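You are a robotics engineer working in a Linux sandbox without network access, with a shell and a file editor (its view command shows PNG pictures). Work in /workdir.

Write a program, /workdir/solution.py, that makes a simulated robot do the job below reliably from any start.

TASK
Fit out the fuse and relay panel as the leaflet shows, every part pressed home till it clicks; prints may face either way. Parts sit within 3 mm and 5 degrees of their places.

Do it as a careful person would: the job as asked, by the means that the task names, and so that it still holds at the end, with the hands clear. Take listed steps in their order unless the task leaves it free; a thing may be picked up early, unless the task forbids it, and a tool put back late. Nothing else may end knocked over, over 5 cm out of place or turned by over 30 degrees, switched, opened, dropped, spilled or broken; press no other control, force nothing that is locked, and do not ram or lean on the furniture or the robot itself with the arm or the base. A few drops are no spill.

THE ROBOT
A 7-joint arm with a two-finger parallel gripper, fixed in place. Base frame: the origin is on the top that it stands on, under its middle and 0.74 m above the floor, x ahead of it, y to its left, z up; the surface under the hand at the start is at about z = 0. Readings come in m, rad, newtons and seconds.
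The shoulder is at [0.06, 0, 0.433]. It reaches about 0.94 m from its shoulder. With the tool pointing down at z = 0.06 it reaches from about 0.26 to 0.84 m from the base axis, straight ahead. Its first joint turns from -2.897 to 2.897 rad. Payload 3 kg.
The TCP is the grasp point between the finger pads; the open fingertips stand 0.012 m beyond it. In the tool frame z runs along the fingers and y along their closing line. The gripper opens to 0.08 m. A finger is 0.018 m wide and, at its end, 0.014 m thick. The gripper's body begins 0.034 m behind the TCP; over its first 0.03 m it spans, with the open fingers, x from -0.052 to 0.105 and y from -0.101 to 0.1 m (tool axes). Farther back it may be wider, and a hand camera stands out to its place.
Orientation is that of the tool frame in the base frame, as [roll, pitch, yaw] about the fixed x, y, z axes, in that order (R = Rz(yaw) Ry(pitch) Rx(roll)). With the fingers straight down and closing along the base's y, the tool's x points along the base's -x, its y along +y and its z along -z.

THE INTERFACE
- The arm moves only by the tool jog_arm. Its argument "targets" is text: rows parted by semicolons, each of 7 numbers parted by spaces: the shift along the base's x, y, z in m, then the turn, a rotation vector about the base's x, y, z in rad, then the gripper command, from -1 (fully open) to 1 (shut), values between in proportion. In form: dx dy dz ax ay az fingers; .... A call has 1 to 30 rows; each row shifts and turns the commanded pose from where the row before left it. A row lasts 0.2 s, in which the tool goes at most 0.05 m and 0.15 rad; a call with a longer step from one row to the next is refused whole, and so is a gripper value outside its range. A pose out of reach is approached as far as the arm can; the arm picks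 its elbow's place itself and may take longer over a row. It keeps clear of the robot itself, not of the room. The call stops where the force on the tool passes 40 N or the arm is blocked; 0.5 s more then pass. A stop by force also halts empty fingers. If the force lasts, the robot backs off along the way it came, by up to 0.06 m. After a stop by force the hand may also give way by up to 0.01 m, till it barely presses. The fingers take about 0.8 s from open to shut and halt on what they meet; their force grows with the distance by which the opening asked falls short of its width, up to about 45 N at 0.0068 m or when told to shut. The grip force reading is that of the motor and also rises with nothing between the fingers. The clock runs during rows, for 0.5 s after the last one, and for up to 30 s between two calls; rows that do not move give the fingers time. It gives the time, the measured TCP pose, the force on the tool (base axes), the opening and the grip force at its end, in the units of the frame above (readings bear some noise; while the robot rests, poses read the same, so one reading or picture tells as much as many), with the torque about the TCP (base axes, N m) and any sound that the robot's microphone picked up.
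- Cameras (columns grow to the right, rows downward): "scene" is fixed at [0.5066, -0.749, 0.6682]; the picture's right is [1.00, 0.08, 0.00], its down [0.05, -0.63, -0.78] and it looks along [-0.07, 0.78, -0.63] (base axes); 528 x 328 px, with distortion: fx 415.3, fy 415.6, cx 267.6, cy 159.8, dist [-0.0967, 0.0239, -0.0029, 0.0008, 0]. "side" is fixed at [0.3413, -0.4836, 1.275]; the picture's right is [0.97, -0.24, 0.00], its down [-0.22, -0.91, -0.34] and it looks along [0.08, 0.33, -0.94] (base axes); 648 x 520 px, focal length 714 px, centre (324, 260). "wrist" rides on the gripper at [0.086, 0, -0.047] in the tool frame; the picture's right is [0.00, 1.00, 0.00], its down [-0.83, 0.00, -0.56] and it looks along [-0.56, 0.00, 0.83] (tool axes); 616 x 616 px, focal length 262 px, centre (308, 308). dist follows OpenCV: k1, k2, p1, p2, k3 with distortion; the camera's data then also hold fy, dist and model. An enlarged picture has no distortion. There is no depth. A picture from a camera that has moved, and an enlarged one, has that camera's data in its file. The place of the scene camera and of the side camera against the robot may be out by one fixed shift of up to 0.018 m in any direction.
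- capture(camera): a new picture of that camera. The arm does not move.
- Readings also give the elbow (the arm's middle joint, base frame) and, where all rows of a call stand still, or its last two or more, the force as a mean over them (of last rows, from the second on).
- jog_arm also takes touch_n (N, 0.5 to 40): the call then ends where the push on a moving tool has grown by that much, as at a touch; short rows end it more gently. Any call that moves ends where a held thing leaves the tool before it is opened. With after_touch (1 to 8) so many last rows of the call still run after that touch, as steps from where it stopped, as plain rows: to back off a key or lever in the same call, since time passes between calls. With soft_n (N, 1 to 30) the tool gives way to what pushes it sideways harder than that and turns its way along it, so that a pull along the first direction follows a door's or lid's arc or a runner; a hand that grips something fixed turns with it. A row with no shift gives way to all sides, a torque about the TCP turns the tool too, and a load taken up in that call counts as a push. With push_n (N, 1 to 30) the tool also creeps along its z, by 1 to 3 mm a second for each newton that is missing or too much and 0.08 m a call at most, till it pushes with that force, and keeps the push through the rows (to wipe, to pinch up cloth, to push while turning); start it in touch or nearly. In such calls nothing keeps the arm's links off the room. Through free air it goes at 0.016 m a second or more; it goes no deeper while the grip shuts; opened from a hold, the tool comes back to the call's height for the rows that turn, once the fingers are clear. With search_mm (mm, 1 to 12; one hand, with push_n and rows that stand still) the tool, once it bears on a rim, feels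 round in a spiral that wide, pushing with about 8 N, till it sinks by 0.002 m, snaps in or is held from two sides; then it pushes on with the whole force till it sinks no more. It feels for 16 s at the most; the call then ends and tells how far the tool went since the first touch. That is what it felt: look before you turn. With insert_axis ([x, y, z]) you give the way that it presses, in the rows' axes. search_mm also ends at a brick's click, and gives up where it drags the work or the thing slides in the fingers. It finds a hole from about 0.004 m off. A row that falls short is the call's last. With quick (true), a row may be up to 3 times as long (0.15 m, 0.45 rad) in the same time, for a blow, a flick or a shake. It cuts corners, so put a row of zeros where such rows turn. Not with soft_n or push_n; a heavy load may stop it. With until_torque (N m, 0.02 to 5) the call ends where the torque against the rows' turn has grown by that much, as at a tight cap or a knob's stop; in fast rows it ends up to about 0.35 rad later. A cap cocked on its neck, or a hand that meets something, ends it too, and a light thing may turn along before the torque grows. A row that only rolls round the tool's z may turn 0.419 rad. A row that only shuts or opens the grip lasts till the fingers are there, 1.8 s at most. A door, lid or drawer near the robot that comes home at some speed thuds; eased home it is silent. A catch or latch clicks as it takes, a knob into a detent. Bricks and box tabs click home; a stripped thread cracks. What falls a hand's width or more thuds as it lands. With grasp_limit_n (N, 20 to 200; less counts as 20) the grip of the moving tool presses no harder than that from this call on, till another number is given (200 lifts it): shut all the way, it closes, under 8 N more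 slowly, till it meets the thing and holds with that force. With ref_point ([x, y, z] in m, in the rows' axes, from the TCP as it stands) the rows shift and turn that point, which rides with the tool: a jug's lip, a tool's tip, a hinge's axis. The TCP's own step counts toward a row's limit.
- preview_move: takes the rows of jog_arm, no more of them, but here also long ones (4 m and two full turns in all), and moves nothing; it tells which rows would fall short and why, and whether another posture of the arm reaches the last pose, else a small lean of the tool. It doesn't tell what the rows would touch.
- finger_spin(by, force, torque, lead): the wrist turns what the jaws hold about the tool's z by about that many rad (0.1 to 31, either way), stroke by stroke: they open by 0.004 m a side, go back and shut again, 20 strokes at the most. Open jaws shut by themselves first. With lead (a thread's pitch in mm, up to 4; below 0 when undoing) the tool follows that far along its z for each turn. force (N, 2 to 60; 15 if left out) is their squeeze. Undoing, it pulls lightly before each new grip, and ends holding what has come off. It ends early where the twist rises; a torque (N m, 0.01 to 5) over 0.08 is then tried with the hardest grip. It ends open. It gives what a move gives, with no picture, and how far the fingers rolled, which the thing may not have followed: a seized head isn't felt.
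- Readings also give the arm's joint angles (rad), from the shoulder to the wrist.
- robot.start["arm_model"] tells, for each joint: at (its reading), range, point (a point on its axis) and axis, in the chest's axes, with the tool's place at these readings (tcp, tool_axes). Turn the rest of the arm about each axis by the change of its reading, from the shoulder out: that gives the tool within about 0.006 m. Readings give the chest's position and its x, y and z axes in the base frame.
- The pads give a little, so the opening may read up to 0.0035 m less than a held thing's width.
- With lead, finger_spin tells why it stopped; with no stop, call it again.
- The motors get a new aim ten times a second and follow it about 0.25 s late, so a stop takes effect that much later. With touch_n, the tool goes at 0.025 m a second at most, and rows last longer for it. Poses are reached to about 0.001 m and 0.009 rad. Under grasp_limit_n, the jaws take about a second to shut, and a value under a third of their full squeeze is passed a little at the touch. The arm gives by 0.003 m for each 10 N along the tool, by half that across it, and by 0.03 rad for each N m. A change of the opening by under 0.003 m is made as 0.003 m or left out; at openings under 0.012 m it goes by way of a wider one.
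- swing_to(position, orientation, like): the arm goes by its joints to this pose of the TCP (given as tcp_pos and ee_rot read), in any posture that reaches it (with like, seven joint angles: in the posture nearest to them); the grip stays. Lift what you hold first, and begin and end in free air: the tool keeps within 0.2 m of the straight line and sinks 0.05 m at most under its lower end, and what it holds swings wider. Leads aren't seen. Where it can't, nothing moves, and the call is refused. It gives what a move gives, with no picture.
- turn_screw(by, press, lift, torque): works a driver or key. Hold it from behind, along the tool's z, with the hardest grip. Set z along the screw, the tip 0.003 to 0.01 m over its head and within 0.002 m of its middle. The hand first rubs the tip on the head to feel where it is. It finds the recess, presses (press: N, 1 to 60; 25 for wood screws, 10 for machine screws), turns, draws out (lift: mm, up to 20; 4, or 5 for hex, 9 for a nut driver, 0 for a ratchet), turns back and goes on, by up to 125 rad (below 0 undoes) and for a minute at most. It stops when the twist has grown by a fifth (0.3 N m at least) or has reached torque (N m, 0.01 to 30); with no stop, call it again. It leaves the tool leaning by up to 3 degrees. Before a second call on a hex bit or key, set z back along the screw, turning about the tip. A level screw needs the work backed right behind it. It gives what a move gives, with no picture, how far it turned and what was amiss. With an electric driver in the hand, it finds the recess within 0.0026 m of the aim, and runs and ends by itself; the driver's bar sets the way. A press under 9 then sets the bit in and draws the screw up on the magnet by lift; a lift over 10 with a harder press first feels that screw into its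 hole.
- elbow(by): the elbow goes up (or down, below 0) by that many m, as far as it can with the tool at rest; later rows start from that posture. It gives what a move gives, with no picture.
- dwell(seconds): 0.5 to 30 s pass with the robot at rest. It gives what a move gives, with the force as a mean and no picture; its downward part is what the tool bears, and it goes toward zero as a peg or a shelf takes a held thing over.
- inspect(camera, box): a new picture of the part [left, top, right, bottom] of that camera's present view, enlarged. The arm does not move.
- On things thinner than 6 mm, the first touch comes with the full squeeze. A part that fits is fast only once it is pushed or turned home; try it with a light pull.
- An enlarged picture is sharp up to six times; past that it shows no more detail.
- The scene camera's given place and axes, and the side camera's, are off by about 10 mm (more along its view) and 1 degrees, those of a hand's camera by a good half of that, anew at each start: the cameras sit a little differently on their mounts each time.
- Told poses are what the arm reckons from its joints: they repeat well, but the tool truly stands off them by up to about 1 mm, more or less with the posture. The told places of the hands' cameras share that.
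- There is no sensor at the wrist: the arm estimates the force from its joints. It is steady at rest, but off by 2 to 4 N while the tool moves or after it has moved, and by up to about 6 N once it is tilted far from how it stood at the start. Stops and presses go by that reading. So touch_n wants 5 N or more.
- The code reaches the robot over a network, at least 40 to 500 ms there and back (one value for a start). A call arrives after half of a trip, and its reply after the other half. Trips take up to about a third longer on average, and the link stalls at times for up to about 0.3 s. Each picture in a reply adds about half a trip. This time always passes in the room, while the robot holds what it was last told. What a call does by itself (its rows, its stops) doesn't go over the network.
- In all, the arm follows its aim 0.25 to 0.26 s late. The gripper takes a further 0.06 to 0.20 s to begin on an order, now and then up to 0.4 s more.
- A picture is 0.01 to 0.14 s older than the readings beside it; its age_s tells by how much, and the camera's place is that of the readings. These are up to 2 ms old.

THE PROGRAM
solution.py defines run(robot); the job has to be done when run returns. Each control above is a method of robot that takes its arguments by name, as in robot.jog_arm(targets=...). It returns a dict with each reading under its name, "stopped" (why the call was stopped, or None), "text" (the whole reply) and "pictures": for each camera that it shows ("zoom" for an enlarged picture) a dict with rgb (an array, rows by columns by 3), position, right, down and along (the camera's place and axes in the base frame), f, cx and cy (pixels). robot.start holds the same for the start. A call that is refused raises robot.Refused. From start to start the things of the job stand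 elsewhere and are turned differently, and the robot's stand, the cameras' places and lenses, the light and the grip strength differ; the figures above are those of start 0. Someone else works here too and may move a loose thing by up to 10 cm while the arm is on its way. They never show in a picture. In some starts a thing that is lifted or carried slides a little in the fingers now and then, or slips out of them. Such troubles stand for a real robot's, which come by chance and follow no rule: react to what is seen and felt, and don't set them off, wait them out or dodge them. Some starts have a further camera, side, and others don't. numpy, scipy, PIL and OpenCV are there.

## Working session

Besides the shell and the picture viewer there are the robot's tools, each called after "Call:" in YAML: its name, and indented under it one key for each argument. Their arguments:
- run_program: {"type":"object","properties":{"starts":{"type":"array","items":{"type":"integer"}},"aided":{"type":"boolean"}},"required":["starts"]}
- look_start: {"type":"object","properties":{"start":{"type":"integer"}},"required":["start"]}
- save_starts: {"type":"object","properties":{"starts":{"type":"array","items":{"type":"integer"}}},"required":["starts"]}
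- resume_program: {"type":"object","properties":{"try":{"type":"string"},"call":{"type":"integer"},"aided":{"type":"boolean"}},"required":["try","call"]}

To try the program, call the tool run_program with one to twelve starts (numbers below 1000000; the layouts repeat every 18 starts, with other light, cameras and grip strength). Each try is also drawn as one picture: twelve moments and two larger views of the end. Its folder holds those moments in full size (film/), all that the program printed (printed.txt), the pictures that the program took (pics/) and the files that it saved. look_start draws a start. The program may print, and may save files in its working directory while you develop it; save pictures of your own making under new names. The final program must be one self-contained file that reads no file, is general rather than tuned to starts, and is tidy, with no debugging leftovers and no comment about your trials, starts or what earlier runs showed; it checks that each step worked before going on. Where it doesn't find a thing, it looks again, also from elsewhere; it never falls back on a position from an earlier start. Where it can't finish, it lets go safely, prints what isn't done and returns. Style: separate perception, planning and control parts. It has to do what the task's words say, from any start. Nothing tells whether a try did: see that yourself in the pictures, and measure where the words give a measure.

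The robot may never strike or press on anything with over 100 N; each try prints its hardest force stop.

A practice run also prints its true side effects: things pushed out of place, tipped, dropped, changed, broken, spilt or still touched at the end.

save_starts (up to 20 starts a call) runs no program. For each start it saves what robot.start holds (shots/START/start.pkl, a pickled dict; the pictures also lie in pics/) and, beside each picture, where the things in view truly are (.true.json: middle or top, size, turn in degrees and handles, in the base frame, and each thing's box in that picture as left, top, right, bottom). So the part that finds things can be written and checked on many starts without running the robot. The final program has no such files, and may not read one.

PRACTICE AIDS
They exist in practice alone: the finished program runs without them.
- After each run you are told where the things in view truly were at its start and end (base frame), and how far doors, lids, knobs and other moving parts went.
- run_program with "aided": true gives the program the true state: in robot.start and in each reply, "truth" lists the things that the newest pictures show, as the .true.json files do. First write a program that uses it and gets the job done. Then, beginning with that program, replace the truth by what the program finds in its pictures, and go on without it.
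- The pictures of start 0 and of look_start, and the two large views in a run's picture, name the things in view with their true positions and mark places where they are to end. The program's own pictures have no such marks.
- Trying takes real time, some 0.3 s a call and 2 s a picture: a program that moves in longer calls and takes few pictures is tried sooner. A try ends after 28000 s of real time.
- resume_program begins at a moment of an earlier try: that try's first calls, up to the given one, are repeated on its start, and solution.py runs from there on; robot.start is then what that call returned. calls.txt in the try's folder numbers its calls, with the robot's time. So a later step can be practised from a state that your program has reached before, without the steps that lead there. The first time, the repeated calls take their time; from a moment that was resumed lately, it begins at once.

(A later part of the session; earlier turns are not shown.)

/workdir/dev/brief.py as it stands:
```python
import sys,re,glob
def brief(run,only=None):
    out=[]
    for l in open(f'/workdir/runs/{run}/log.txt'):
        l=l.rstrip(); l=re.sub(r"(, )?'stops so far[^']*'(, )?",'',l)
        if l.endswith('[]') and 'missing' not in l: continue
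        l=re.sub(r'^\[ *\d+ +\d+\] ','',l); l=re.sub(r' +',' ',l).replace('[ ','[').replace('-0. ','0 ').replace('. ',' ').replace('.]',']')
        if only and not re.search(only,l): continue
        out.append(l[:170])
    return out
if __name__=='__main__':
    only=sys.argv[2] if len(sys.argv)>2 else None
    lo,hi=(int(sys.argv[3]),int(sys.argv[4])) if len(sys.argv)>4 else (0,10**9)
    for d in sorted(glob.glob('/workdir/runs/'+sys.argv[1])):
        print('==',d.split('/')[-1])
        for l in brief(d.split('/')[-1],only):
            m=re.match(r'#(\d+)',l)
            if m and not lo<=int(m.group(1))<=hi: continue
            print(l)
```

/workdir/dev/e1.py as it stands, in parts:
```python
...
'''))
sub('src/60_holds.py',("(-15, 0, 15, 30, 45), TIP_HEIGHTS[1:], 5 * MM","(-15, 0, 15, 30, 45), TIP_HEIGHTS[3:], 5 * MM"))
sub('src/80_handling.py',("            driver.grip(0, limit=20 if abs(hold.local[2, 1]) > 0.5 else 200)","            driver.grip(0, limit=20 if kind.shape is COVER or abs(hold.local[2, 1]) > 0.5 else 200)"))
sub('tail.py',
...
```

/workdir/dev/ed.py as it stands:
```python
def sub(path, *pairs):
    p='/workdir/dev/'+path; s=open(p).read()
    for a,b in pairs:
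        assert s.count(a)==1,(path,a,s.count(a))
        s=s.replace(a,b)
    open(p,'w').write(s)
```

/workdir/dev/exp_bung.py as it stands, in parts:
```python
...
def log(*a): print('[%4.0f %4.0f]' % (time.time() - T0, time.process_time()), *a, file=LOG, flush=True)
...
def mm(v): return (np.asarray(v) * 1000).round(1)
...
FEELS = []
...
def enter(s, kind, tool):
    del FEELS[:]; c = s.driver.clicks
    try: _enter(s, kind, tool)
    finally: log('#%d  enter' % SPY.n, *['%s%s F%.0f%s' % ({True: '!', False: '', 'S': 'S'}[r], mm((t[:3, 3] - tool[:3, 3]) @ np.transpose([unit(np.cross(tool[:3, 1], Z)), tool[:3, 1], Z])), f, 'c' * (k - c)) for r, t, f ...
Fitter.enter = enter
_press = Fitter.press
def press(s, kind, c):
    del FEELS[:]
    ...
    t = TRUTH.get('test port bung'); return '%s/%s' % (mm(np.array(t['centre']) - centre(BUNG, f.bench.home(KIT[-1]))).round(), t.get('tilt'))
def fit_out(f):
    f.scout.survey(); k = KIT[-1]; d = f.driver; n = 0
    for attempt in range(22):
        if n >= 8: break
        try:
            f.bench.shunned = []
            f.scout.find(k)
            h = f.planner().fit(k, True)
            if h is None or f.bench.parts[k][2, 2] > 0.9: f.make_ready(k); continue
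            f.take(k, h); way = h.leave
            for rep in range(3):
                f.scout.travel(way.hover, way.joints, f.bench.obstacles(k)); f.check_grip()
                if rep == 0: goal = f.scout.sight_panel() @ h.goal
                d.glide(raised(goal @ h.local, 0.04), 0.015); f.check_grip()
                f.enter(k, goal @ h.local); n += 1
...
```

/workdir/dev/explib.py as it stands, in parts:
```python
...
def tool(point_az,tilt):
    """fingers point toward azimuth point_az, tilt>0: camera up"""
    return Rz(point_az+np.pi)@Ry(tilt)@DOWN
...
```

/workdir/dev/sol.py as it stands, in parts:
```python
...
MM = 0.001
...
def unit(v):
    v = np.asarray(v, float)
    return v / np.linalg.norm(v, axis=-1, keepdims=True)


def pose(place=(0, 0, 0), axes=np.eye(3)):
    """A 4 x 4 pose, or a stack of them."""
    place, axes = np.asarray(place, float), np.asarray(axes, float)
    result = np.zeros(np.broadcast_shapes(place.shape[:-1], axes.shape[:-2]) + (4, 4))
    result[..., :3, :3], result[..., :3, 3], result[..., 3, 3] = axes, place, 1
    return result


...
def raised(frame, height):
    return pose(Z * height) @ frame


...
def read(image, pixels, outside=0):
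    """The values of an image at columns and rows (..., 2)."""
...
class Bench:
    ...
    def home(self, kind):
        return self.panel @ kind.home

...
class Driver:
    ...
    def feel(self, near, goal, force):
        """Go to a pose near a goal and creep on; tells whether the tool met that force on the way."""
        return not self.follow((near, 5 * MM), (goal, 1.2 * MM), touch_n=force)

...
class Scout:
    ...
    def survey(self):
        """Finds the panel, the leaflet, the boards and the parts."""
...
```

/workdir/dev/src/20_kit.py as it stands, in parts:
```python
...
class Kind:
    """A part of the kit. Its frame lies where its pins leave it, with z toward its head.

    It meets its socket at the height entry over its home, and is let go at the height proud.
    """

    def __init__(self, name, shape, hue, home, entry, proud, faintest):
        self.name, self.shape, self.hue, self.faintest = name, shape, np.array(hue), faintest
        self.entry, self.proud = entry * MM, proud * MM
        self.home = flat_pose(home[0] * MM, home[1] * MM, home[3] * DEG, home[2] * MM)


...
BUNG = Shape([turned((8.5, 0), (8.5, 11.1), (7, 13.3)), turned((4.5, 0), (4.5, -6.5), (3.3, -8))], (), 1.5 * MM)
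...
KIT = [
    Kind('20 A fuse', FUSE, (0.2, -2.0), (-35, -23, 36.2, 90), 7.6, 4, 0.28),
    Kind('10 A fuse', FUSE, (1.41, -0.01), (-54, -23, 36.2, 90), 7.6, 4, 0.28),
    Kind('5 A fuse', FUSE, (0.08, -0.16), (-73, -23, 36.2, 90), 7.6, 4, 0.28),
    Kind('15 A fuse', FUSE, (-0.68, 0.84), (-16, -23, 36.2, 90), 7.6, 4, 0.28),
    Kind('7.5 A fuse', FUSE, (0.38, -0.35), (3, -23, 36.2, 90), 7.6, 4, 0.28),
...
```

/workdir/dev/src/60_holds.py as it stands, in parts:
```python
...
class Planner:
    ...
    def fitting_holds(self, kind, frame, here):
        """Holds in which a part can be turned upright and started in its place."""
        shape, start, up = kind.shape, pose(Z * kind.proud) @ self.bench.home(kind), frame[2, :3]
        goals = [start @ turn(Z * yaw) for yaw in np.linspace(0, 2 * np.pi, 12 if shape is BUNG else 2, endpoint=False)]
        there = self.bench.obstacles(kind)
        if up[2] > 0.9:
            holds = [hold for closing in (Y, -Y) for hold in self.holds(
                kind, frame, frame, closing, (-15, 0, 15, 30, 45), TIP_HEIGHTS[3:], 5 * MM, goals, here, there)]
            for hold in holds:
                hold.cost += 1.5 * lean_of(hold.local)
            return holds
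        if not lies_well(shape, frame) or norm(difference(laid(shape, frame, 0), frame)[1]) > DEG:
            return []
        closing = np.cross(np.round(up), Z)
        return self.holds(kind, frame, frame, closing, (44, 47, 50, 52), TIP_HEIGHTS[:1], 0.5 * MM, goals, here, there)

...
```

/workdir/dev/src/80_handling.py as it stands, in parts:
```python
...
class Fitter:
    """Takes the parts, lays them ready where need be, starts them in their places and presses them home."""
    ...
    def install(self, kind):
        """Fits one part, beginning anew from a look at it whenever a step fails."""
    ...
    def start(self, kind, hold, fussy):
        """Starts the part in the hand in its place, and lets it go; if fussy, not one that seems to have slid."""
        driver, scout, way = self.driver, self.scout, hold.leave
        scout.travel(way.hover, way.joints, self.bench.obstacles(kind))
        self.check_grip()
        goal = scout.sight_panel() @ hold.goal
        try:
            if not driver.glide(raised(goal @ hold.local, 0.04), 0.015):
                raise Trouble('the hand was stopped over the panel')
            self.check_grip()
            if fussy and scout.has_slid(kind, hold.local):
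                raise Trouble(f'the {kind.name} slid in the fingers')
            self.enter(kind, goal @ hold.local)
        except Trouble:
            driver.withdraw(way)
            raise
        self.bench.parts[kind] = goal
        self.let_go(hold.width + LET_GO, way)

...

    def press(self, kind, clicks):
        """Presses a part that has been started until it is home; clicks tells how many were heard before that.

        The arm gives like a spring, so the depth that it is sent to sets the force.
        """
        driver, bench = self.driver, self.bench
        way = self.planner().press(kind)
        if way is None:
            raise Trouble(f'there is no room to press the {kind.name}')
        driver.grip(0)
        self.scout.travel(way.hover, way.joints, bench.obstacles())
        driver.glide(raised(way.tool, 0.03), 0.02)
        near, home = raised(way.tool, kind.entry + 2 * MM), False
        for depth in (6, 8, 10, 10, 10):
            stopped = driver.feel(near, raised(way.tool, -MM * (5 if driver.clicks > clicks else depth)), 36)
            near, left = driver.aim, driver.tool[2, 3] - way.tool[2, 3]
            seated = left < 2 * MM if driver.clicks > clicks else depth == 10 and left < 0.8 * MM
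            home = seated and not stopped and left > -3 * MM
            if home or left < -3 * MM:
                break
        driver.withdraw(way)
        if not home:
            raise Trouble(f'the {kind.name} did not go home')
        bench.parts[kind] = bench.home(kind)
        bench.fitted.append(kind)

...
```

Call:
run_program:
  starts: [75,85,63,72]
  aided: true

```text
start 75: the program ran to its end; ended at 413 s after 295 calls; force stops 0; side effects: none; picture: runs/034_start75/film.png
truly, at the start (base frame, m): five amp fuse middle [0.253, 0.255, 0.01], turned 36.0 degrees; ten amp fuse middle [0.341, 0.238, 0.01], turned 48.0 degrees; twenty amp fuse middle [0.563, 0.155, 0.002], turned -30.0 degrees; fifteen amp fuse middle [0.32, 0.391, 0.002], turned -138.0 degrees; seven and a half amp fuse middle [0.435, 0.41, 0.002], turned -129.0 degrees; thirty amp fuse middle [0.413, 0.13, 0.002], turned -28.0 degrees; starter relay middle [0.653, 0.35, 0.01], turned -48.0 degrees; lamp relay middle [0.323, 0.192, 0.01], turned -76.0 degrees; flasher unit middle [0.825, 0.224, 0.013], turned -121.0 degrees; ignition unit middle [0.837, 0.167, 0.011], turned -48.0 degrees; diode block middle [0.443, 0.08, 0.007], turned 164.0 degrees; test port bung middle [0.463, 0.372, 0.009], turned -85.0 degrees; fuse cover middle [0.143, 0.453, 0.01], turned -13.0 degrees; leaflet middle [0.451, 0.555, 0.133], turned -3.0 degrees; relay parts board middle [0.69, 0.25, 0.01], turned 0.0 degrees; fuse parts board middle [0.196, 0.209, 0.009], turned -4.0 degrees
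truly, at the end (base frame, m): five amp fuse middle [0.253, 0.255, 0.01], turned 36.0 degrees; ten amp fuse middle [0.341, 0.238, 0.01], turned 48.0 degrees; twenty amp fuse middle [0.563, 0.155, 0.002], turned -30.0 degrees; fifteen amp fuse middle [0.32, 0.391, 0.002], turned -138.0 degrees; seven and a half amp fuse middle [0.435, 0.41, 0.002], turned -129.0 degrees; thirty amp fuse middle [0.413, 0.13, 0.002], turned -28.0 degrees; starter relay middle [0.653, 0.35, 0.01], turned -48.0 degrees; lamp relay middle [0.323, 0.192, 0.01], turned -76.0 degrees; flasher unit middle [0.825, 0.224, 0.013], turned -121.0 degrees; ignition unit middle [0.837, 0.167, 0.011], turned -48.0 degrees; diode block middle [0.443, 0.08, 0.007], turned 164.0 degrees; test port bung middle [0.602, 0.123, 0.008], turned -34.0 degrees; fuse cover middle [0.143, 0.453, 0.01], turned -13.0 degrees; relay parts board middle [0.69, 0.25, 0.01], turned 0.0 degrees
plain  [-4. -4. 11.] [-4. -4. 11.] [-0. -0.  4.]/1 [-0. -0.  7.]/2 [-0. -0.  7.]/2
gentle [ 0. -0.  3.] [ 2.  1. -1.] [ 1. -0.  5.]/3 [-0.  1.  7.]/5 [-0.  1.  7.]/5
plain  [-1. -0.  4.] [-1. -0.  4.] [-0. -0.  5.]/4 [-5.  2.  5.]/31 [-5.  2.  5.]/31
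gentle [-2. -3.  8.] [ 2.  0. -2.] [-0. -0.  4.]/1 [-0. -0.  4.]/0 [-0. -0.  4.]/0
plain  [ 2. -2.  6.] [ 2. -2.  6.] [-0. -0.  3.]/1 [-0. -0.  4.]/1 [-0. -0.  4.]/1
gentle [-1. -2.  7.] [ 1. -0. -1.] [-0. -0.  3.]/2 [1. 1. 4.]/7 [1. 1. 4.]/7
plain  [-2. -1.  8.] [-2. -1.  8.] [-0. -0.  3.]/0 [-0. -0.  4.]/0 [-0. -0.  4.]/0
gentle [-1. -2.  7.] [ 1.  0. -1.] [-0. -0.  3.]/1 [-0. -0.  3.]/1 [-0. -0.  3.]/1
plain  [-1.  0.  8.] [-1.  0.  8.] [-0. -0.  3.]/2 [-0. -0.  4.]/2 [-0. -0.  4.]/2
Not fitted: 20 A fuse, 10 A fuse, 5 A fuse, 15 A fuse, 7.5 A fuse, 30 A fuse, fuse cover, starter relay, lamp relay, flasher unit, ignition unit, diode block, test port bung.

start 85: the program ran to its end; ended at 368 s after 275 calls; force stops 0; side effects: fp bung is still touched; picture: runs/034_start85/film.png
truly, at the start (base frame, m): five amp fuse middle [0.279, 0.217, 0.002], turned 81.0 degrees; ten amp fuse middle [0.313, 0.164, 0.002], turned -161.0 degrees; twenty amp fuse middle [0.393, 0.149, 0.002], turned -112.0 degrees; fifteen amp fuse middle [0.334, 0.215, 0.002], turned -32.0 degrees; seven and a half amp fuse middle [0.112, 0.523, 0.002], turned 96.0 degrees; thirty amp fuse middle [0.425, 0.225, 0.002], turned -40.0 degrees; starter relay middle [0.758, 0.376, 0.014], turned -159.0 degrees; lamp relay middle [0.731, 0.181, 0.01], turned -139.0 degrees; flasher unit middle [0.639, 0.159, 0.013], turned 14.0 degrees; ignition unit middle [0.576, 0.445, 0.015], turned 51.0 degrees; diode block middle [0.527, 0.323, 0.007], turned 42.0 degrees; test port bung middle [0.456, 0.156, 0.009], turned 9.0 degrees; fuse cover middle [0.341, 0.456, 0.01], turned 29.0 degrees; fuse parts board middle [0.16, 0.3, 0.009], turned 0.0 degrees; leaflet middle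 [0.399, 0.614, 0.133], turned 1.0 degrees
truly, at the end (base frame, m): five amp fuse middle [0.279, 0.217, 0.002], turned 81.0 degrees; ten amp fuse middle [0.313, 0.164, 0.002], turned -161.0 degrees; twenty amp fuse middle [0.393, 0.149, 0.002], turned -112.0 degrees; fifteen amp fuse middle [0.334, 0.215, 0.002], turned -32.0 degrees; seven and a half amp fuse middle [0.112, 0.523, 0.002], turned 96.0 degrees; thirty amp fuse middle [0.425, 0.225, 0.002], turned -40.0 degrees; starter relay middle [0.758, 0.376, 0.014], turned -159.0 degrees; lamp relay middle [0.731, 0.181, 0.01], turned -139.0 degrees; flasher unit middle [0.639, 0.159, 0.013], turned 14.0 degrees; ignition unit middle [0.576, 0.445, 0.015], turned 51.0 degrees; diode block middle [0.527, 0.323, 0.007], turned 42.0 degrees; test port bung middle [0.484, 0.308, 0.242], turned -7.0 degrees; fuse cover middle [0.341, 0.456, 0.01], turned 29.0 degrees; relay parts board middle [0.661, 0.364, 0.01], turned 12.0 degrees; leaflet middle [0.399, 0.614, 0.133], turned 1.0 degrees; fuse parts board middle [0.16, 0.3, 0.009], turned 0.0 degrees
plain  [-0.  1. 12.] [-0.  1. 12.] [0. 1. 4.]/1 [0. 1. 4.]/1 [0. 1. 4.]/1
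gentle [-2. -1. 12.] [0. 1. 4.] [0. 1. 4.]/1 [0. 1. 4.]/1 [0. 1. 4.]/1
plain  [-3. -1. 12.] [-3. -1. 12.] [0. 1. 4.]/1 [0. 1. 5.]/1 [0. 1. 5.]/1
gentle [-1. -0. 13.] [2. 1. 3.] [0. 1. 4.]/0 [ 1. -0.  5.]/7 [ 1. -0.  5.]/7
plain  [-1.  2. 11.] [-1.  2. 11.] [ 1. -0.  4.]/8 [ 1. -0.  5.]/10 [ 1. -0.  5.]/10
gentle [-1. -1. 12.] [1. 0. 4.] [ 1. -0.  4.]/10 [ 2. -1.  4.]/15 [ 2. -1.  4.]/15
plain  [ 2.  1. 12.] [ 2.  1. 12.] [0. 1. 4.]/0 [0. 1. 4.]/0 [0. 1. 4.]/0
gentle [-2.  1. 13.] [1. 2. 4.] [0. 1. 4.]/2 [ 0. -1.  5.]/13 [ 0. -1.  5.]/13
plain  [-1. -0. 10.] [-1. -0. 10.] [ 1. -0.  5.]/8 [ 3. -2.  4.]/38 [  5.  -1. 116.]/57
Not fitted: 20 A fuse, 10 A fuse, 5 A fuse, 15 A fuse, 7.5 A fuse, 30 A fuse, fuse cover, starter relay, lamp relay, flasher unit, ignition unit, diode block, test port bung.

start 63: the program ran to its end; ended at 457 s after 323 calls; force stops 0; side effects: none; picture: runs/034_start63/film.png
truly, at the start (base frame, m): five amp fuse middle [0.422, -0.004, 0.002], turned -57.0 degrees; ten amp fuse middle [0.315, -0.155, 0.002], turned 98.0 degrees; twenty amp fuse middle [0.42, -0.246, 0.002], turned -71.0 degrees; fifteen amp fuse middle [0.293, -0.076, 0.002], turned 143.0 degrees; seven and a half amp fuse middle [0.463, 0.031, 0.002], turned 38.0 degrees; thirty amp fuse middle [0.533, -0.036, 0.01], turned 21.0 degrees; starter relay middle [0.732, -0.307, 0.018], turned 69.0 degrees; lamp relay middle [0.518, -0.234, 0.01], turned -147.0 degrees; flasher unit middle [0.762, -0.262, 0.017], turned 119.0 degrees; ignition unit middle [0.45, -0.189, 0.015], turned 176.0 degrees; diode block middle [0.598, -0.1, 0.01], turned 128.0 degrees; test port bung middle [0.636, -0.449, 0.009], turned -64.0 degrees; fuse cover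 middle [0.296, 0.201, 0.016], turned 107.0 degrees; fuse parts board middle [0.324, 0.073, 0.009], turned -45.0 degrees; leaflet middle [0.636, 0.103, 0.133], turned -54.0 degrees
truly, at the end (base frame, m): five amp fuse middle [0.422, -0.004, 0.002], turned -57.0 degrees; ten amp fuse middle [0.315, -0.155, 0.002], turned 98.0 degrees; twenty amp fuse middle [0.42, -0.246, 0.002], turned -71.0 degrees; fifteen amp fuse middle [0.293, -0.076, 0.002], turned 143.0 degrees; seven and a half amp fuse middle [0.463, 0.031, 0.002], turned 38.0 degrees; thirty amp fuse middle [0.533, -0.036, 0.01], turned 21.0 degrees; starter relay middle [0.732, -0.307, 0.018], turned 69.0 degrees; lamp relay middle [0.518, -0.234, 0.01], turned -147.0 degrees; flasher unit middle [0.762, -0.262, 0.017], turned 119.0 degrees; ignition unit middle [0.45, -0.189, 0.015], turned 176.0 degrees; diode block middle [0.598, -0.1, 0.01], turned 128.0 degrees; test port bung middle [0.507, -0.339, 0.008], turned -97.0 degrees; fuse cover middle [0.296, 0.201, 0.016], turned 107.0 degrees; relay parts board middle [0.706, -0.341, 0.01], turned -34.0 degrees
plain  [-5.  6. 10.] [-5.  6. 10.] [ 0. -0.  3.]/0 [ 1. -2.  4.]/11 [ 1. -2.  4.]/11
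gentle [-3.  4. 10.] [0. 3. 1.] [ 1. -2.  3.]/11 [ 1. -3.  3.]/17 [ 1. -3.  3.]/17
plain  [-4.  3. 10.] [-4.  3. 10.] [ 1. -3.  3.]/17 [ 1. -3.  3.]/17 [ 1. -3.  3.]/17
gentle [-2.  4.  2.] [-5.  6.  2.] [ 0. -0.  5.]/1 [ 0. -0.  7.]/2 [ 0. -0.  7.]/2
plain  [-2.  2.  4.] [-2.  2.  4.] [ 0. -0.  5.]/3 [ 2. -0.  7.]/9 [ 67. -83. -30.]/90
gentle [-6.  5. 10.] [-1.  4.  1.] [ 0. -0.  3.]/0 [ 0. -0.  4.]/0 [ 0. -0.  4.]/0
plain  [-4.  4. 10.] [-4.  4. 10.] [ 0. -0.  3.]/1 [ 0. -0.  3.]/1 [ 0. -0.  3.]/1
gentle [-3.  4.  9.] [-0.  2.  1.] [ 0. -0.  3.]/2 [ 2. -1.  4.]/11 [ 2. -1.  4.]/11
Not fitted: 20 A fuse, 10 A fuse, 5 A fuse, 15 A fuse, 7.5 A fuse, 30 A fuse, fuse cover, starter relay, lamp relay, flasher unit, ignition unit, diode block, test port bung.

start 72: the program ran to its end; ended at 605 s after 352 calls; force stops 0; side effects: none; picture: runs/034_start72/film.png
truly, at the start (base frame, m): five amp fuse middle [0.329, 0.08, 0.01], turned -148.0 degrees; ten amp fuse middle [0.342, -0.192, 0.002], turned -68.0 degrees; twenty amp fuse middle [0.421, -0.141, 0.002], turned -166.0 degrees; fifteen amp fuse middle [0.556, -0.157, 0.01], turned 66.0 degrees; seven and a half amp fuse middle [0.325, -0.041, 0.002], turned 162.0 degrees; thirty amp fuse middle [0.346, 0.025, 0.01], turned 56.0 degrees; starter relay middle [0.469, -0.155, 0.01], turned 57.0 degrees; lamp relay middle [0.694, -0.126, 0.01], turned -146.0 degrees; flasher unit middle [0.574, 0.013, 0.013], turned 63.0 degrees; ignition unit middle [0.719, -0.157, 0.015], turned 36.0 degrees; diode block middle [0.779, -0.089, 0.007], turned -49.0 degrees; test port bung middle [0.554, -0.268, 0.009], turned 1.0 degrees; fuse cover middle [0.406, 0.129, 0.018], turned 121.0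 degrees; leaflet middle [0.654, 0.191, 0.133], turned -52.0 degrees; fuse parts board middle [0.354, 0.116, 0.009], turned -56.0 degrees; freeze spray can middle [0.396, 0.537, 0.103], turned -37.0 degrees
truly, at the end (base frame, m): five amp fuse middle [0.329, 0.08, 0.01], turned -148.0 degrees; ten amp fuse middle [0.342, -0.192, 0.002], turned -68.0 degrees; twenty amp fuse middle [0.421, -0.141, 0.002], turned -166.0 degrees; fifteen amp fuse middle [0.556, -0.157, 0.01], turned 65.0 degrees; seven and a half amp fuse middle [0.325, -0.041, 0.002], turned 162.0 degrees; thirty amp fuse middle [0.346, 0.025, 0.01], turned 56.0 degrees; starter relay middle [0.469, -0.155, 0.01], turned 57.0 degrees; lamp relay middle [0.694, -0.126, 0.01], turned -146.0 degrees; flasher unit middle [0.574, 0.013, 0.013], turned 63.0 degrees; ignition unit middle [0.719, -0.157, 0.015], turned 36.0 degrees; diode block middle [0.779, -0.089, 0.007], turned -49.0 degrees; test port bung middle [0.584, -0.191, 0.011], turned -11.0 degrees; fuse cover middle [0.406, 0.129, 0.018], turned 121.0 degrees; relay parts board middle [0.671, -0.238, 0.01], turned -42.0 degrees; leaflet middle [0.654, 0.191, 0.133], turned -52.0 degrees; fuse parts board middle [0.354, 0.116, 0.009], turned -56.0 degrees
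plain  [-3.  4. 13.] [-3.  4. 13.] [ 1. -0.  2.]/1 [ 0. -1.  4.]/9 [ 0. -1.  4.]/11
gentle [-3.  2. 10.] [0. 2. 0.] [ 1. -1.  3.]/11 [ 2. -3.  3.]/18 [ 2. -3.  3.]/18
plain  [-2.  2. 10.] [-2.  2. 10.] [ 2. -3.  4.]/18 [ 51. -46. -30.]/90 [ 51. -46. -30.]/90
gentle [-7.  5. 13.] [-4. -0.  2.] [1. 1. 2.]/1 [-1.  3.  3.]/16 [-1.  3.  3.]/16
plain  [-4.  2. 12.] [-4.  2. 12.] [0. 3. 3.]/17 [0. 3. 3.]/17 [0. 3. 3.]/17
gentle [-4.  2. 12.] [-2. -0.  2.] [0. 3. 3.]/17 [0. 3. 3.]/17 [0. 3. 3.]/17
plain  [-1.  4.  9.] [-1.  4.  9.] [ 1. -0.  3.]/0 [ 1. -0.  4.]/0 [ 1. -0.  4.]/0
gentle [-2.  4. 12.] [0. 2. 2.] [ 1. -0.  3.]/2 [-1. -1.  4.]/14 [-1. -1.  4.]/14
plain  [-2.  3.  7.] [-2.  3.  7.] [ 1. -1.  4.]/10 [ 27. -71. -27.]/180 [ 27. -71. -27.]/180
Not fitted: 20 A fuse, 10 A fuse, 5 A fuse, 15 A fuse, 7.5 A fuse, 30 A fuse, fuse cover, starter relay, lamp relay, flasher unit, ignition unit, diode block, test port bung.
```

```bash
cd /workdir/dev; python3 - <<'E'
from ed import sub
sub('src/20_kit.py',
('''    It meets its socket at the height entry over its home, and is let go at the height proud.
    """
''','''    It meets its socket at the height entry over its home, and is well started at the height proud.
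    There it is let go; only the bung, which would topple, stays in the fingers until it is home.
    """
'''),
('''        self.entry, self.proud = entry * MM, proud * MM
''','''        self.entry, self.proud = entry * MM, proud * MM
        self.parting = 0 if shape is BUNG else self.proud
'''))
sub('src/60_holds.py',('pose(Z * kind.proud) @ self.bench.home(kind)','raised(self.bench.home(kind), kind.parting)'))
sub('src/80_handling.py',
('''            self.enter(kind, goal @ hold.local)
''','''            self.enter(kind, raised(goal @ hold.local, kind.proud - kind.parting))
            if kind.parting < kind.proud:
                self.push_on(goal @ hold.local)
'''),
('''    def press(self, kind, clicks):
''','''    def push_on(self, tool):
        """Pushes a started part in the hand on toward its home, harder each time, until it clicks."""
        driver, clicks = self.driver, self.driver.clicks
        aside = (driver.tool[:3, 3] - tool[:3, 3]) * [1, 1, 0]
        for depth in (3, 5, 7):
            driver.feel(driver.aim, pose(aside + depth * MM * (0.5 * tool[:3, 2] * [1, 1, 0] - Z)) @ tool, 30)
            if driver.clicks > clicks or driver.tool[2, 3] < tool[2, 3]:
                return

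    def press(self, kind, clicks):
'''))
t=open('/workdir/dev/tail.py').read()
if 'push_on' not in t:
    t=t.replace("_press = Fitter.press\n","""_push_on = Fitter.push_on
def push_on(s, tool):
    del FEELS[:]; c = s.driver.clicks
    try: _push_on(s, tool)
    finally: log('#%d  push' % SPY.n, *['%s%s F%.0f%s' % ('!' * r, mm((t[:3, 3] - tool[:3, 3]) @ np.transpose([unit(np.cross(tool[:3, 1], Z)), tool[:3, 1], Z])), f, 'c' * (k - c)) for r, t, f, k in FEELS], s.driver.force)
Fitter.push_on = push_on
_press = Fitter.press
""")
    open('/workdir/dev/tail.py','w').write(t)
t+='''
def fit_out(f):
    f.scout.survey()
    for k in (KK('starter relay'), KK('lamp relay'), KIT[-1]):
        f.install(k)
def KK(n): return [k for k in KIT if k.name == n][0]
'''
open('/workdir/dev/exp_bung.py','w').write(t)
E
python3 build.py exp_bung.py
```

```text
(no output)
```

Call:
run_program:
  starts: [75,85,63,72,76,77]
  aided: true

```text
start 75: the program ran to its end; ended at 648 s after 453 calls; force stops 0; side effects: none; picture: runs/035_start75/film.png
truly, at the start (base frame, m): five amp fuse middle [0.253, 0.255, 0.01], turned 36.0 degrees; ten amp fuse middle [0.341, 0.238, 0.01], turned 48.0 degrees; twenty amp fuse middle [0.563, 0.155, 0.002], turned -30.0 degrees; fifteen amp fuse middle [0.32, 0.391, 0.002], turned -138.0 degrees; seven and a half amp fuse middle [0.435, 0.41, 0.002], turned -129.0 degrees; thirty amp fuse middle [0.413, 0.13, 0.002], turned -28.0 degrees; starter relay middle [0.653, 0.35, 0.01], turned -48.0 degrees; lamp relay middle [0.323, 0.192, 0.01], turned -76.0 degrees; flasher unit middle [0.825, 0.224, 0.013], turned -121.0 degrees; ignition unit middle [0.837, 0.167, 0.011], turned -48.0 degrees; diode block middle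 [0.443, 0.08, 0.007], turned 164.0 degrees; test port bung middle [0.463, 0.372, 0.009], turned -85.0 degrees; fuse cover middle [0.143, 0.453, 0.01], turned -13.0 degrees; leaflet middle [0.451, 0.555, 0.133], turned -3.0 degrees; relay parts board middle [0.69, 0.25, 0.01], turned 0.0 degrees; fuse parts board middle [0.196, 0.209, 0.009], turned -4.0 degrees
truly, at the end (base frame, m): five amp fuse middle [0.253, 0.255, 0.01], turned 36.0 degrees; ten amp fuse middle [0.341, 0.238, 0.01], turned 48.0 degrees; twenty amp fuse middle [0.563, 0.155, 0.002], turned -30.0 degrees; fifteen amp fuse middle [0.32, 0.391, 0.002], turned -138.0 degrees; seven and a half amp fuse middle [0.435, 0.41, 0.002], turned -129.0 degrees; thirty amp fuse middle [0.413, 0.13, 0.002], turned -28.0 degrees; starter relay middle [0.379, 0.308, 0.044], turned 0.0 degrees; lamp relay middle [0.417, 0.308, 0.044], turned 180.0 degrees; flasher unit middle [0.825, 0.224, 0.013], turned -121.0 degrees; ignition unit middle [0.837, 0.167, 0.011], turned -48.0 degrees; diode block middle [0.443, 0.08, 0.007], turned 164.0 degrees; test port bung middle [0.529, 0.26, 0.036], turned 159.0 degrees; fuse cover middle [0.143, 0.453, 0.01], turned -13.0 degrees; relay parts board middle [0.69, 0.25, 0.01], turned 0.0 degrees; leaflet middle [0.451, 0.555, 0.133], turned -3.0 degrees; fuse parts board middle [0.196, 0.209, 0.009], turned -4.0 degrees
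Not fitted: 20 A fuse, 10 A fuse, 5 A fuse, 15 A fuse, 7.5 A fuse, 30 A fuse, fuse cover, flasher unit, ignition unit, diode block.

start 85: the program ran to its end; ended at 341 s after 217 calls; force stops 1, the hardest at 40 N; side effects: none; picture: runs/035_start85/film.png
truly, at the start (base frame, m): five amp fuse middle [0.279, 0.217, 0.002], turned 81.0 degrees; ten amp fuse middle [0.313, 0.164, 0.002], turned -161.0 degrees; twenty amp fuse middle [0.393, 0.149, 0.002], turned -112.0 degrees; fifteen amp fuse middle [0.334, 0.215, 0.002], turned -32.0 degrees; seven and a half amp fuse middle [0.112, 0.523, 0.002], turned 96.0 degrees; thirty amp fuse middle [0.425, 0.225, 0.002], turned -40.0 degrees; starter relay middle [0.758, 0.376, 0.014], turned -159.0 degrees; lamp relay middle [0.731, 0.181, 0.01], turned -139.0 degrees; flasher unit middle [0.639, 0.159, 0.013], turned 14.0 degrees; ignition unit middle [0.576, 0.445, 0.015], turned 51.0 degrees; diode block middle [0.527, 0.323, 0.007], turned 42.0 degrees; test port bung middle [0.456, 0.156, 0.009], turned 9.0 degrees; fuse cover middle [0.341, 0.456, 0.01], turned 29.0 degrees; fuse parts board middle [0.16, 0.3, 0.009], turned 0.0 degrees; leaflet middle [0.399, 0.614, 0.133], turned 1.0 degrees
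truly, at the end (base frame, m): five amp fuse middle [0.279, 0.217, 0.002], turned 81.0 degrees; ten amp fuse middle [0.313, 0.164, 0.002], turned -161.0 degrees; twenty amp fuse middle [0.393, 0.149, 0.002], turned -112.0 degrees; fifteen amp fuse middle [0.334, 0.215, 0.002], turned -32.0 degrees; seven and a half amp fuse middle [0.112, 0.523, 0.002], turned 96.0 degrees; thirty amp fuse middle [0.425, 0.225, 0.002], turned -40.0 degrees; starter relay middle [0.329, 0.358, 0.044], turned 0.0 degrees; lamp relay middle [0.367, 0.358, 0.044], turned -180.0 degrees; flasher unit middle [0.639, 0.159, 0.013], turned 14.0 degrees; ignition unit middle [0.576, 0.445, 0.015], turned 51.0 degrees; diode block middle [0.527, 0.323, 0.007], turned 42.0 degrees; test port bung middle [0.479, 0.31, 0.036], turned -18.0 degrees; fuse cover middle [0.341, 0.456, 0.01], turned 29.0 degrees; relay parts board middle [0.661, 0.364, 0.01], turned 12.0 degrees; leaflet middle [0.399, 0.614, 0.133], turned 1.0 degrees; fuse parts board middle [0.16, 0.3, 0.009], turned 0.0 degrees
Not fitted: 20 A fuse, 10 A fuse, 5 A fuse, 15 A fuse, 7.5 A fuse, 30 A fuse, fuse cover, flasher unit, ignition unit, diode block.

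start 63: the program ran to its end; ended at 423 s after 259 calls; force stops 0; side effects: none; picture: runs/035_start63/film.png
truly, at the start (base frame, m): five amp fuse middle [0.422, -0.004, 0.002], turned -57.0 degrees; ten amp fuse middle [0.315, -0.155, 0.002], turned 98.0 degrees; twenty amp fuse middle [0.42, -0.246, 0.002], turned -71.0 degrees; fifteen amp fuse middle [0.293, -0.076, 0.002], turned 143.0 degrees; seven and a half amp fuse middle [0.463, 0.031, 0.002], turned 38.0 degrees; thirty amp fuse middle [0.533, -0.036, 0.01], turned 21.0 degrees; starter relay middle [0.732, -0.307, 0.018], turned 69.0 degrees; lamp relay middle [0.518, -0.234, 0.01], turned -147.0 degrees; flasher unit middle [0.762, -0.262, 0.017], turned 119.0 degrees; ignition unit middle [0.45, -0.189, 0.015], turned 176.0 degrees; diode block middle [0.598, -0.1, 0.01], turned 128.0 degrees; test port bung middle [0.636, -0.449, 0.009], turned -64.0 degrees; fuse cover middle [0.296, 0.201, 0.016], turned 107.0 degrees; fuse parts board middle [0.324, 0.073, 0.009], turned -45.0 degrees; leaflet middle [0.636, 0.103, 0.133], turned -54.0 degrees
truly, at the end (base frame, m): five amp fuse middle [0.422, -0.004, 0.002], turned -57.0 degrees; ten amp fuse middle [0.315, -0.155, 0.002], turned 98.0 degrees; twenty amp fuse middle [0.42, -0.246, 0.002], turned -71.0 degrees; fifteen amp fuse middle [0.293, -0.076, 0.002], turned 143.0 degrees; seven and a half amp fuse middle [0.463, 0.031, 0.002], turned 38.0 degrees; thirty amp fuse middle [0.533, -0.036, 0.01], turned 21.0 degrees; starter relay middle [0.485, -0.05, 0.044], turned 135.0 degrees; lamp relay middle [0.512, -0.077, 0.044], turned 135.0 degrees; flasher unit middle [0.762, -0.262, 0.016], turned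 119.0 degrees; ignition unit middle [0.45, -0.189, 0.015], turned 176.0 degrees; diode block middle [0.598, -0.1, 0.01], turned 128.0 degrees; test port bung middle [0.558, -0.19, 0.037], turned -78.0 degrees; fuse cover middle [0.296, 0.201, 0.016], turned 107.0 degrees; relay parts board middle [0.706, -0.341, 0.01], turned -34.0 degrees; leaflet middle [0.636, 0.103, 0.133], turned -54.0 degrees; fuse parts board middle [0.324, 0.073, 0.009], turned -45.0 degrees
Not fitted: 20 A fuse, 10 A fuse, 5 A fuse, 15 A fuse, 7.5 A fuse, 30 A fuse, fuse cover, flasher unit, ignition unit, diode block.

start 72: the program ran to its end; ended at 481 s after 238 calls; force stops 0; side effects: none; picture: runs/035_start72/film.png
truly, at the start (base frame, m): five amp fuse middle [0.329, 0.08, 0.01], turned -148.0 degrees; ten amp fuse middle [0.342, -0.192, 0.002], turned -68.0 degrees; twenty amp fuse middle [0.421, -0.141, 0.002], turned -166.0 degrees; fifteen amp fuse middle [0.556, -0.157, 0.01], turned 66.0 degrees; seven and a half amp fuse middle [0.325, -0.041, 0.002], turned 162.0 degrees; thirty amp fuse middle [0.346, 0.025, 0.01], turned 56.0 degrees; starter relay middle [0.469, -0.155, 0.01], turned 57.0 degrees; lamp relay middle [0.694, -0.126, 0.01], turned -146.0 degrees; flasher unit middle [0.574, 0.013, 0.013], turned 63.0 degrees; ignition unit middle [0.719, -0.157, 0.015], turned 36.0 degrees; diode block middle [0.779, -0.089, 0.007], turned -49.0 degrees; test port bung middle [0.554, -0.268, 0.009], turned 1.0 degrees; fuse cover middle [0.406, 0.129, 0.018], turned 121.0 degrees; leaflet middle [0.654, 0.191, 0.133], turned -52.0 degrees; fuse parts board middle [0.354, 0.116, 0.009], turned -56.0 degrees; freeze spray can middle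 [0.396, 0.537, 0.103], turned -37.0 degrees
truly, at the end (base frame, m): five amp fuse middle [0.329, 0.08, 0.01], turned -148.0 degrees; ten amp fuse middle [0.342, -0.192, 0.002], turned -68.0 degrees; twenty amp fuse middle [0.421, -0.141, 0.002], turned -166.0 degrees; fifteen amp fuse middle [0.556, -0.157, 0.01], turned 66.0 degrees; seven and a half amp fuse middle [0.325, -0.041, 0.002], turned 162.0 degrees; thirty amp fuse middle [0.346, 0.025, 0.01], turned 56.0 degrees; starter relay middle [0.486, 0.021, 0.044], turned -45.0 degrees; lamp relay middle [0.512, -0.006, 0.044], turned -45.0 degrees; flasher unit middle [0.574, 0.013, 0.013], turned 63.0 degrees; ignition unit middle [0.72, -0.157, 0.015], turned 34.0 degrees; diode block middle [0.779, -0.089, 0.007], turned -49.0 degrees; test port bung middle [0.558, -0.12, 0.036], turned -68.0 degrees; fuse cover middle [0.406, 0.129, 0.018], turned 121.0 degrees; relay parts board middle [0.671, -0.238, 0.01], turned -42.0 degrees; leaflet middle [0.654, 0.191, 0.133], turned -52.0 degrees; fuse parts board middle [0.354, 0.116, 0.009], turned -56.0 degrees
Not fitted: 20 A fuse, 10 A fuse, 5 A fuse, 15 A fuse, 7.5 A fuse, 30 A fuse, fuse cover, flasher unit, ignition unit, diode block.

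start 76: the program ran to its end; ended at 473 s after 272 calls; force stops 0; side effects: none; picture: runs/035_start76/film.png
truly, at the start (base frame, m): five amp fuse middle [0.6, 0.18, 0.002], turned -161.0 degrees; ten amp fuse middle [0.797, -0.11, 0.002], turned 39.0 degrees; twenty amp fuse middle [0.653, 0.088, 0.002], turned 167.0 degrees; fifteen amp fuse middle [0.883, 0.108, 0.002], turned 67.0 degrees; seven and a half amp fuse middle [0.725, -0.104, 0.002], turned 52.0 degrees; thirty amp fuse middle [0.726, 0.121, 0.002], turned -127.0 degrees; starter relay middle [0.278, 0.137, 0.01], turned -67.0 degrees; lamp relay middle [0.542, 0.079, 0.01], turned -72.0 degrees; flasher unit middle [0.193, 0.007, 0.013], turned -77.0 degrees; ignition unit middle [0.655, -0.109, 0.016], turned 8.0 degrees; diode block middle [0.555, 0.112, 0.007], turned -14.0 degrees; test port bung middle [0.231, 0.119, 0.009], turned 50.0 degrees; fuse cover middle [0.87, -0.088, 0.016], turned -80.0 degrees; leaflet middle [0.614, -0.292, 0.133], turned -176.0 degrees; relay parts board middle [0.31, 0.0, 0.01], turned -180.0 degrees
truly, at the end (base frame, m): five amp fuse middle [0.6, 0.18, 0.002], turned -161.0 degrees; ten amp fuse middle [0.797, -0.11, 0.002], turned 39.0 degrees; twenty amp fuse middle [0.653, 0.088, 0.002], turned 167.0 degrees; fifteen amp fuse middle [0.883, 0.108, 0.002], turned 67.0 degrees; seven and a half amp fuse middle [0.725, -0.104, 0.002], turned 52.0 degrees; thirty amp fuse middle [0.726, 0.121, 0.002], turned -127.0 degrees; starter relay middle [0.623, -0.058, 0.044], turned -180.0 degrees; lamp relay middle [0.585, -0.058, 0.044], turned -180.0 degrees; flasher unit middle [0.193, 0.007, 0.013], turned -77.0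 degrees; ignition unit middle [0.655, -0.109, 0.016], turned 8.0 degrees; diode block middle [0.555, 0.112, 0.007], turned -14.0 degrees; test port bung middle [0.471, -0.01, 0.037], turned -48.0 degrees; fuse cover middle [0.87, -0.088, 0.016], turned -80.0 degrees; relay parts board middle [0.31, 0.0, 0.01], turned -180.0 degrees; leaflet middle [0.614, -0.292, 0.133], turned -176.0 degrees; fuse parts board middle [0.79, 0.0, 0.009], turned -180.0 degrees
Not fitted: 20 A fuse, 10 A fuse, 5 A fuse, 15 A fuse, 7.5 A fuse, 30 A fuse, fuse cover, flasher unit, ignition unit, diode block.

start 77: the program ran to its end; ended at 498 s after 245 calls; force stops 0; side effects: none; picture: runs/035_start77/film.png
truly, at the start (base frame, m): five amp fuse middle [0.417, 0.107, 0.002], turned -93.0 degrees; ten amp fuse middle [0.353, 0.153, 0.002], turned 63.0 degrees; twenty amp fuse middle [0.286, 0.344, 0.002], turned -125.0 degrees; fifteen amp fuse middle [0.211, 0.356, 0.002], turned -163.0 degrees; seven and a half amp fuse middle [0.341, 0.207, 0.01], turned -125.0 degrees; thirty amp fuse middle [0.152, 0.121, 0.002], turned 180.0 degrees; starter relay middle [0.586, 0.24, 0.012], turned 63.0 degrees; lamp relay middle [0.552, 0.365, 0.01], turned -145.0 degrees; flasher unit middle [0.604, 0.133, 0.013], turned 2.0 degrees; ignition unit middle [0.439, 0.149, 0.011], turned -172.0 degrees; diode block middle [0.776, 0.423, 0.007], turned 153.0 degrees; test port bung middle [0.672, 0.356, 0.009], turned -112.0 degrees; fuse cover middle [0.351, 0.022, 0.01], turned 23.0 degrees; leaflet middle [0.323, 0.516, 0.133], turned -5.0 degrees; fuse parts board middle [0.21, 0.25, 0.009], turned 0.0 degrees
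truly, at the end (base frame, m): five amp fuse middle [0.417, 0.107, 0.002], turned -93.0 degrees; ten amp fuse middle [0.353, 0.153, 0.002], turned 63.0 degrees; twenty amp fuse middle [0.286, 0.344, 0.002], turned -125.0 degrees; fifteen amp fuse middle [0.211, 0.356, 0.002], turned -163.0 degrees; seven and a half amp fuse middle [0.341, 0.207, 0.01], turned -125.0 degrees; thirty amp fuse middle [0.152, 0.121, 0.002], turned 180.0 degrees; starter relay middle [0.379, 0.308, 0.044], turned -180.0 degrees; lamp relay middle [0.417, 0.308, 0.044], turned 180.0 degrees; flasher unit middle [0.604, 0.133, 0.013], turned 2.0 degrees; ignition unit middle [0.439, 0.149, 0.011], turned -172.0 degrees; diode block middle [0.776, 0.423, 0.007], turned 153.0 degrees; test port bung middle [0.529, 0.26, 0.036], turned -42.0 degrees; fuse cover middle [0.351, 0.022, 0.01], turned 23.0 degrees; relay parts board middle [0.69, 0.25, 0.01], turned 0.0 degrees; leaflet middle [0.323, 0.516, 0.133], turned -5.0 degrees; fuse parts board middle [0.21, 0.25, 0.009], turned 0.0 degrees
Not fitted: 20 A fuse, 10 A fuse, 5 A fuse, 15 A fuse, 7.5 A fuse, 30 A fuse, fuse cover, flasher unit, ignition unit, diode block.
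```

```bash
cd /workdir/dev; python3 brief.py '035*' 'take (lamp|test)|TROUBLE|CRASH|enter|push|press|examine lamp' | cut -c1-150
```

```text
== 035_start63
#109 enter [-0.2 -0.1 -0.9] F9
#117 press -0.9 F17c
#124 examine lamp relay True 0.41 [77.1 -79 10 ] [0 1 -0] err [-0.4 0.3 -0.1] tilt 90/90
#124 take lamp relay move cost 4.5 lean 30->45 closing [0 0 1] [0.5 7.9 9.5]
#146 examine lamp relay True 0.35 [148.8 -157.1 12 ] [1 0 0] err [-0.6 0.2 -0.1] tilt 90/90
#146 take lamp relay FIT cost 0.9 lean 50->40 closing [0 -1 0] [3.4 0 21.5]
#163 start TROUBLE the lamp relay slid in the fingers
#181 examine lamp relay True 0.36 [148.2 -156.4 12 ] [1 0 0] err [-0.4 1.1 -0.1] tilt 90/90
#181 take lamp relay FIT cost 2.3 lean 52->38 closing [0 -1 0] [3.3 0 21.5]
#196 enter [0.2 0.1 -0.3] F9
#205 press -0.9 F15c
#215 take test port bung move cost 1.8 lean 0->0 closing [1 0 0] [0 6.5 5.8]
#235 take test port bung FIT cost 2.7 lean 50->40 closing [1 0 -0] [0 6.9 15.8]
#250 enter [-0.2 0.4 1.1] F13
#251 push [-0.2 0.4 -0.5] F8c [-5.2 2 7.5]
#258 press -1.3 F10c
== 035_start72
#104 enter ![-0.6 0.4 4.6] F0 S[-1.4 1.1 -1 ] F2 [-1.4 1.1 -1 ] F8
#112 press -1.3 F14c
#120 examine lamp relay True 0.39 [175.1 71.8 10 ] [0 1 -0] err [-1.8 0.1 0 ] tilt 90/91
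#120 take lamp relay move cost 6.9 lean 0->0 closing [-1 0 -0] [0 5 20]
#128 reach_down TROUBLE the fingers met something beside the lamp relay
#137 examine lamp relay True 0.35 [174.7 71.8 10 ] [0 1 0] err [-1 0.4 0 ] tilt 90/91
#137 take lamp relay move cost 6.9 lean 0->0 closing [1 0 0] [0 11 14.5]
#159 examine lamp relay True 0.38 [200.7 -200.8 10 ] [0 1 -0] err [-0.6 -0.4 0 ] tilt 90/90
#159 take lamp relay move cost 4.6 lean 30->30 closing [0 0 1] [0.5 7.9 9.5]
#179 examine lamp relay True 0.36 [206.4 -209.2 12 ] [-1 0 0] err [-0.7 -0.4 0 ] tilt 90/90
#179 take lamp relay FIT cost 0.9 lean 50->40 closing [0 1 0] [-3.4 0 21.5]
#198 enter ![-0.3 0.3 3.8] F1 S[0.3 0.4 -1.9] F1 [0.2 0.5 -1.9] F6
#206 press -1.4 F14c
#213 take test port bung FIT cost 2.8 lean 52->38 closing [1 0 -0] [0 6.8 15.8]
#229 enter [1.1 -0.7 0.3] F11
#230 push [1.1 -0.8 0 ] F8c [-3.4 0.4 7.7]
#237 press -1.9 F12c
== 035_start75
#98 travel TROUBLE a swing was stopped
#185 travel TROUBLE a swing was stopped
#244 sight TROUBLE the starter relay is not where it was
#334 enter [-0.2 -0.3 0.3] F7
#342 press -1.0 F16c
#350 examine lamp relay True 0.31 [-131.4 -88.6 10 ] [0 1 0] err [0.2 0.6 0.1] tilt 90/90
#350 take lamp relay move cost 4.5 lean 52->23 closing [0 0 -1] [2 7.5 9.5]
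#373 examine lamp relay True 0.30 [148 -158.1 12 ] [-1 0 0] err [-0.5 -0.2 0.1] tilt 90/90
#373 take lamp relay FIT cost 0.9 lean 47->43 closing [0 1 0] [-3.6 0 21.5]
#390 enter [0 0.1 -0.2] F8
#399 press -0.9 F14c
#406 take test port bung move cost 1.8 lean 0->0 closing [-1 0 -0] [0 8 2]
#427 take test port bung FIT cost 2.8 lean 52->38 closing [1 0 -0] [0 6.8 15.8]
#443 enter [-0.3 0.3 0 ] F7
#445 push [-0.2 -0.1 2.6] F12 [-0.3 0.1 -1 ] F6c [1.1 -1.6 6.2]
#452 press -1.3 F9c
== 035_start76
#105 enter ![-0.7 -0.5 5 ] F1 S[-1.2 0.2 0 ] F2 [-1.3 0 -0.2] F11
#112 press -0.2 F16c
#122 examine lamp relay True 0.50 [11.8 -107.5 10 ] [0 1 0] err [0.6 0.2 -0.4] tilt 90/90
#122 take lamp relay move cost 4.6 lean 15->45 closing [0 0 -1] [2 6.9 9.5]
#142 examine lamp relay True 0.41 [141.2 -203.5 12 ] [-1 0 0] err [0.5 1 -0.4] tilt 90/90
#142 take lamp relay FIT cost 0.9 lean 52->38 closing [0 1 0] [-3.3 0 21.5]
#159 enter ![-0.6 0.1 3.8] F3 S[-1 0.8 -0.4] F0 [-1.1 0.8 -0.4] F9
#166 press -0.1 F19c
#175 take test port bung move cost 3.0 lean 42->42 closing [-1 0 -0] [0 7.2 -0.5]
#179 sight TROUBLE the test port bung is not where it was
#229 take test port bung move cost 4.6 lean 52->52 closing [0 0 -1] [3.5 9 2.7]
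#247 take test port bung FIT cost 2.7 lean 50->40 closing [1 0 -0] [0 6.9 15.8]
#261 enter [-0.1 -0.4 -0.1] F9
#262 push [-0.1 -0.5 -0.9] F6c [-2 -2 6.5]
#271 press -0.6 F16c
== 035_start77
#102 enter ![0.4 0.1 4.8] F1 S[-1.2 0.1 -1.4] F1 [-1.2 0.1 -1.4] F6
#110 press -0.3 F16c
#117 examine lamp relay True 0.44 [99.6 88.7 10 ] [0 1 0] err [0.6 0 -0.2] tilt 90/90
#117 take lamp relay move cost 7.0 lean 0->0 closing [1 0 0] [0 6.5 22 ]
#139 examine lamp relay True 0.39 [150.4 -240.1 10 ] [0 1 0] err [0 -0.3 -0.2] tilt 90/90
#139 take lamp relay move cost 4.5 lean 30->45 closing [0 0 1] [0.5 7.9 9.5]
#163 examine lamp relay True 0.37 [149.8 -279.6 12 ] [-1 0 -0] err [0.4 -0.8 -0.2] tilt 90/90
#163 take lamp relay FIT cost 0.9 lean 47->43 closing [0 1 0] [-3.6 0 21.5]
#182 enter ![-0.4 -0.3 4.1] F1 S[-0.8 0.3 -1 ] F1 [-0.9 0.3 -1.1] F6
#191 press -0.5 F16c
#200 take test port bung move cost 1.8 lean 0->0 closing [1 0 0] [0 6.5 5.8]
#221 take test port bung FIT cost 2.7 lean 50->40 closing [1 0 0] [0 6.9 15.8]
#236 enter [-0.7 -0.1 -0.1] F11
#237 push [-0.6 0.1 0.1] F10c [-0.6 -1.2 10 ]
#244 press -0.6 F12c
== 035_start85
#107 enter ![-0.5 0.3 4.1] F2 S[-1.2 0.5 -1.6] F1 [-1.3 0.5 -1.6] F7
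#114 press -0.7 F18c
#122 examine lamp relay True 0.38 [328.2 -146.6 10 ] [0 1 0] err [0.4 -1.5 -0.1] tilt 90/90
#122 take lamp relay move cost 4.5 lean 30->45 closing [0 0 1] [0.5 7.9 9.5]
#141 examine lamp relay True 0.33 [151.7 -278.6 12 ] [-1 0 -0] err [0.1 -0.7 -0.1] tilt 90/90
#141 take lamp relay FIT cost 0.9 lean 52->38 closing [0 1 -0] [-3.3 0 21.5]
#156 enter [0.2 0.3 -0.5] F9
#163 press -0.6 F20c
#172 take test port bung move cost 1.8 lean 0->0 closing [-1 0 -0] [0 6.5 2 ]
#192 take test port bung FIT cost 2.7 lean 50->40 closing [1 0 -0] [0 6.9 15.8]
#208 enter [-0.1 -0.9 0.4] F13
#209 push [-0.3 -0.9 -0.1] F10c [-2 -0.2 10.1]
#216 press -0.9 F14c
```

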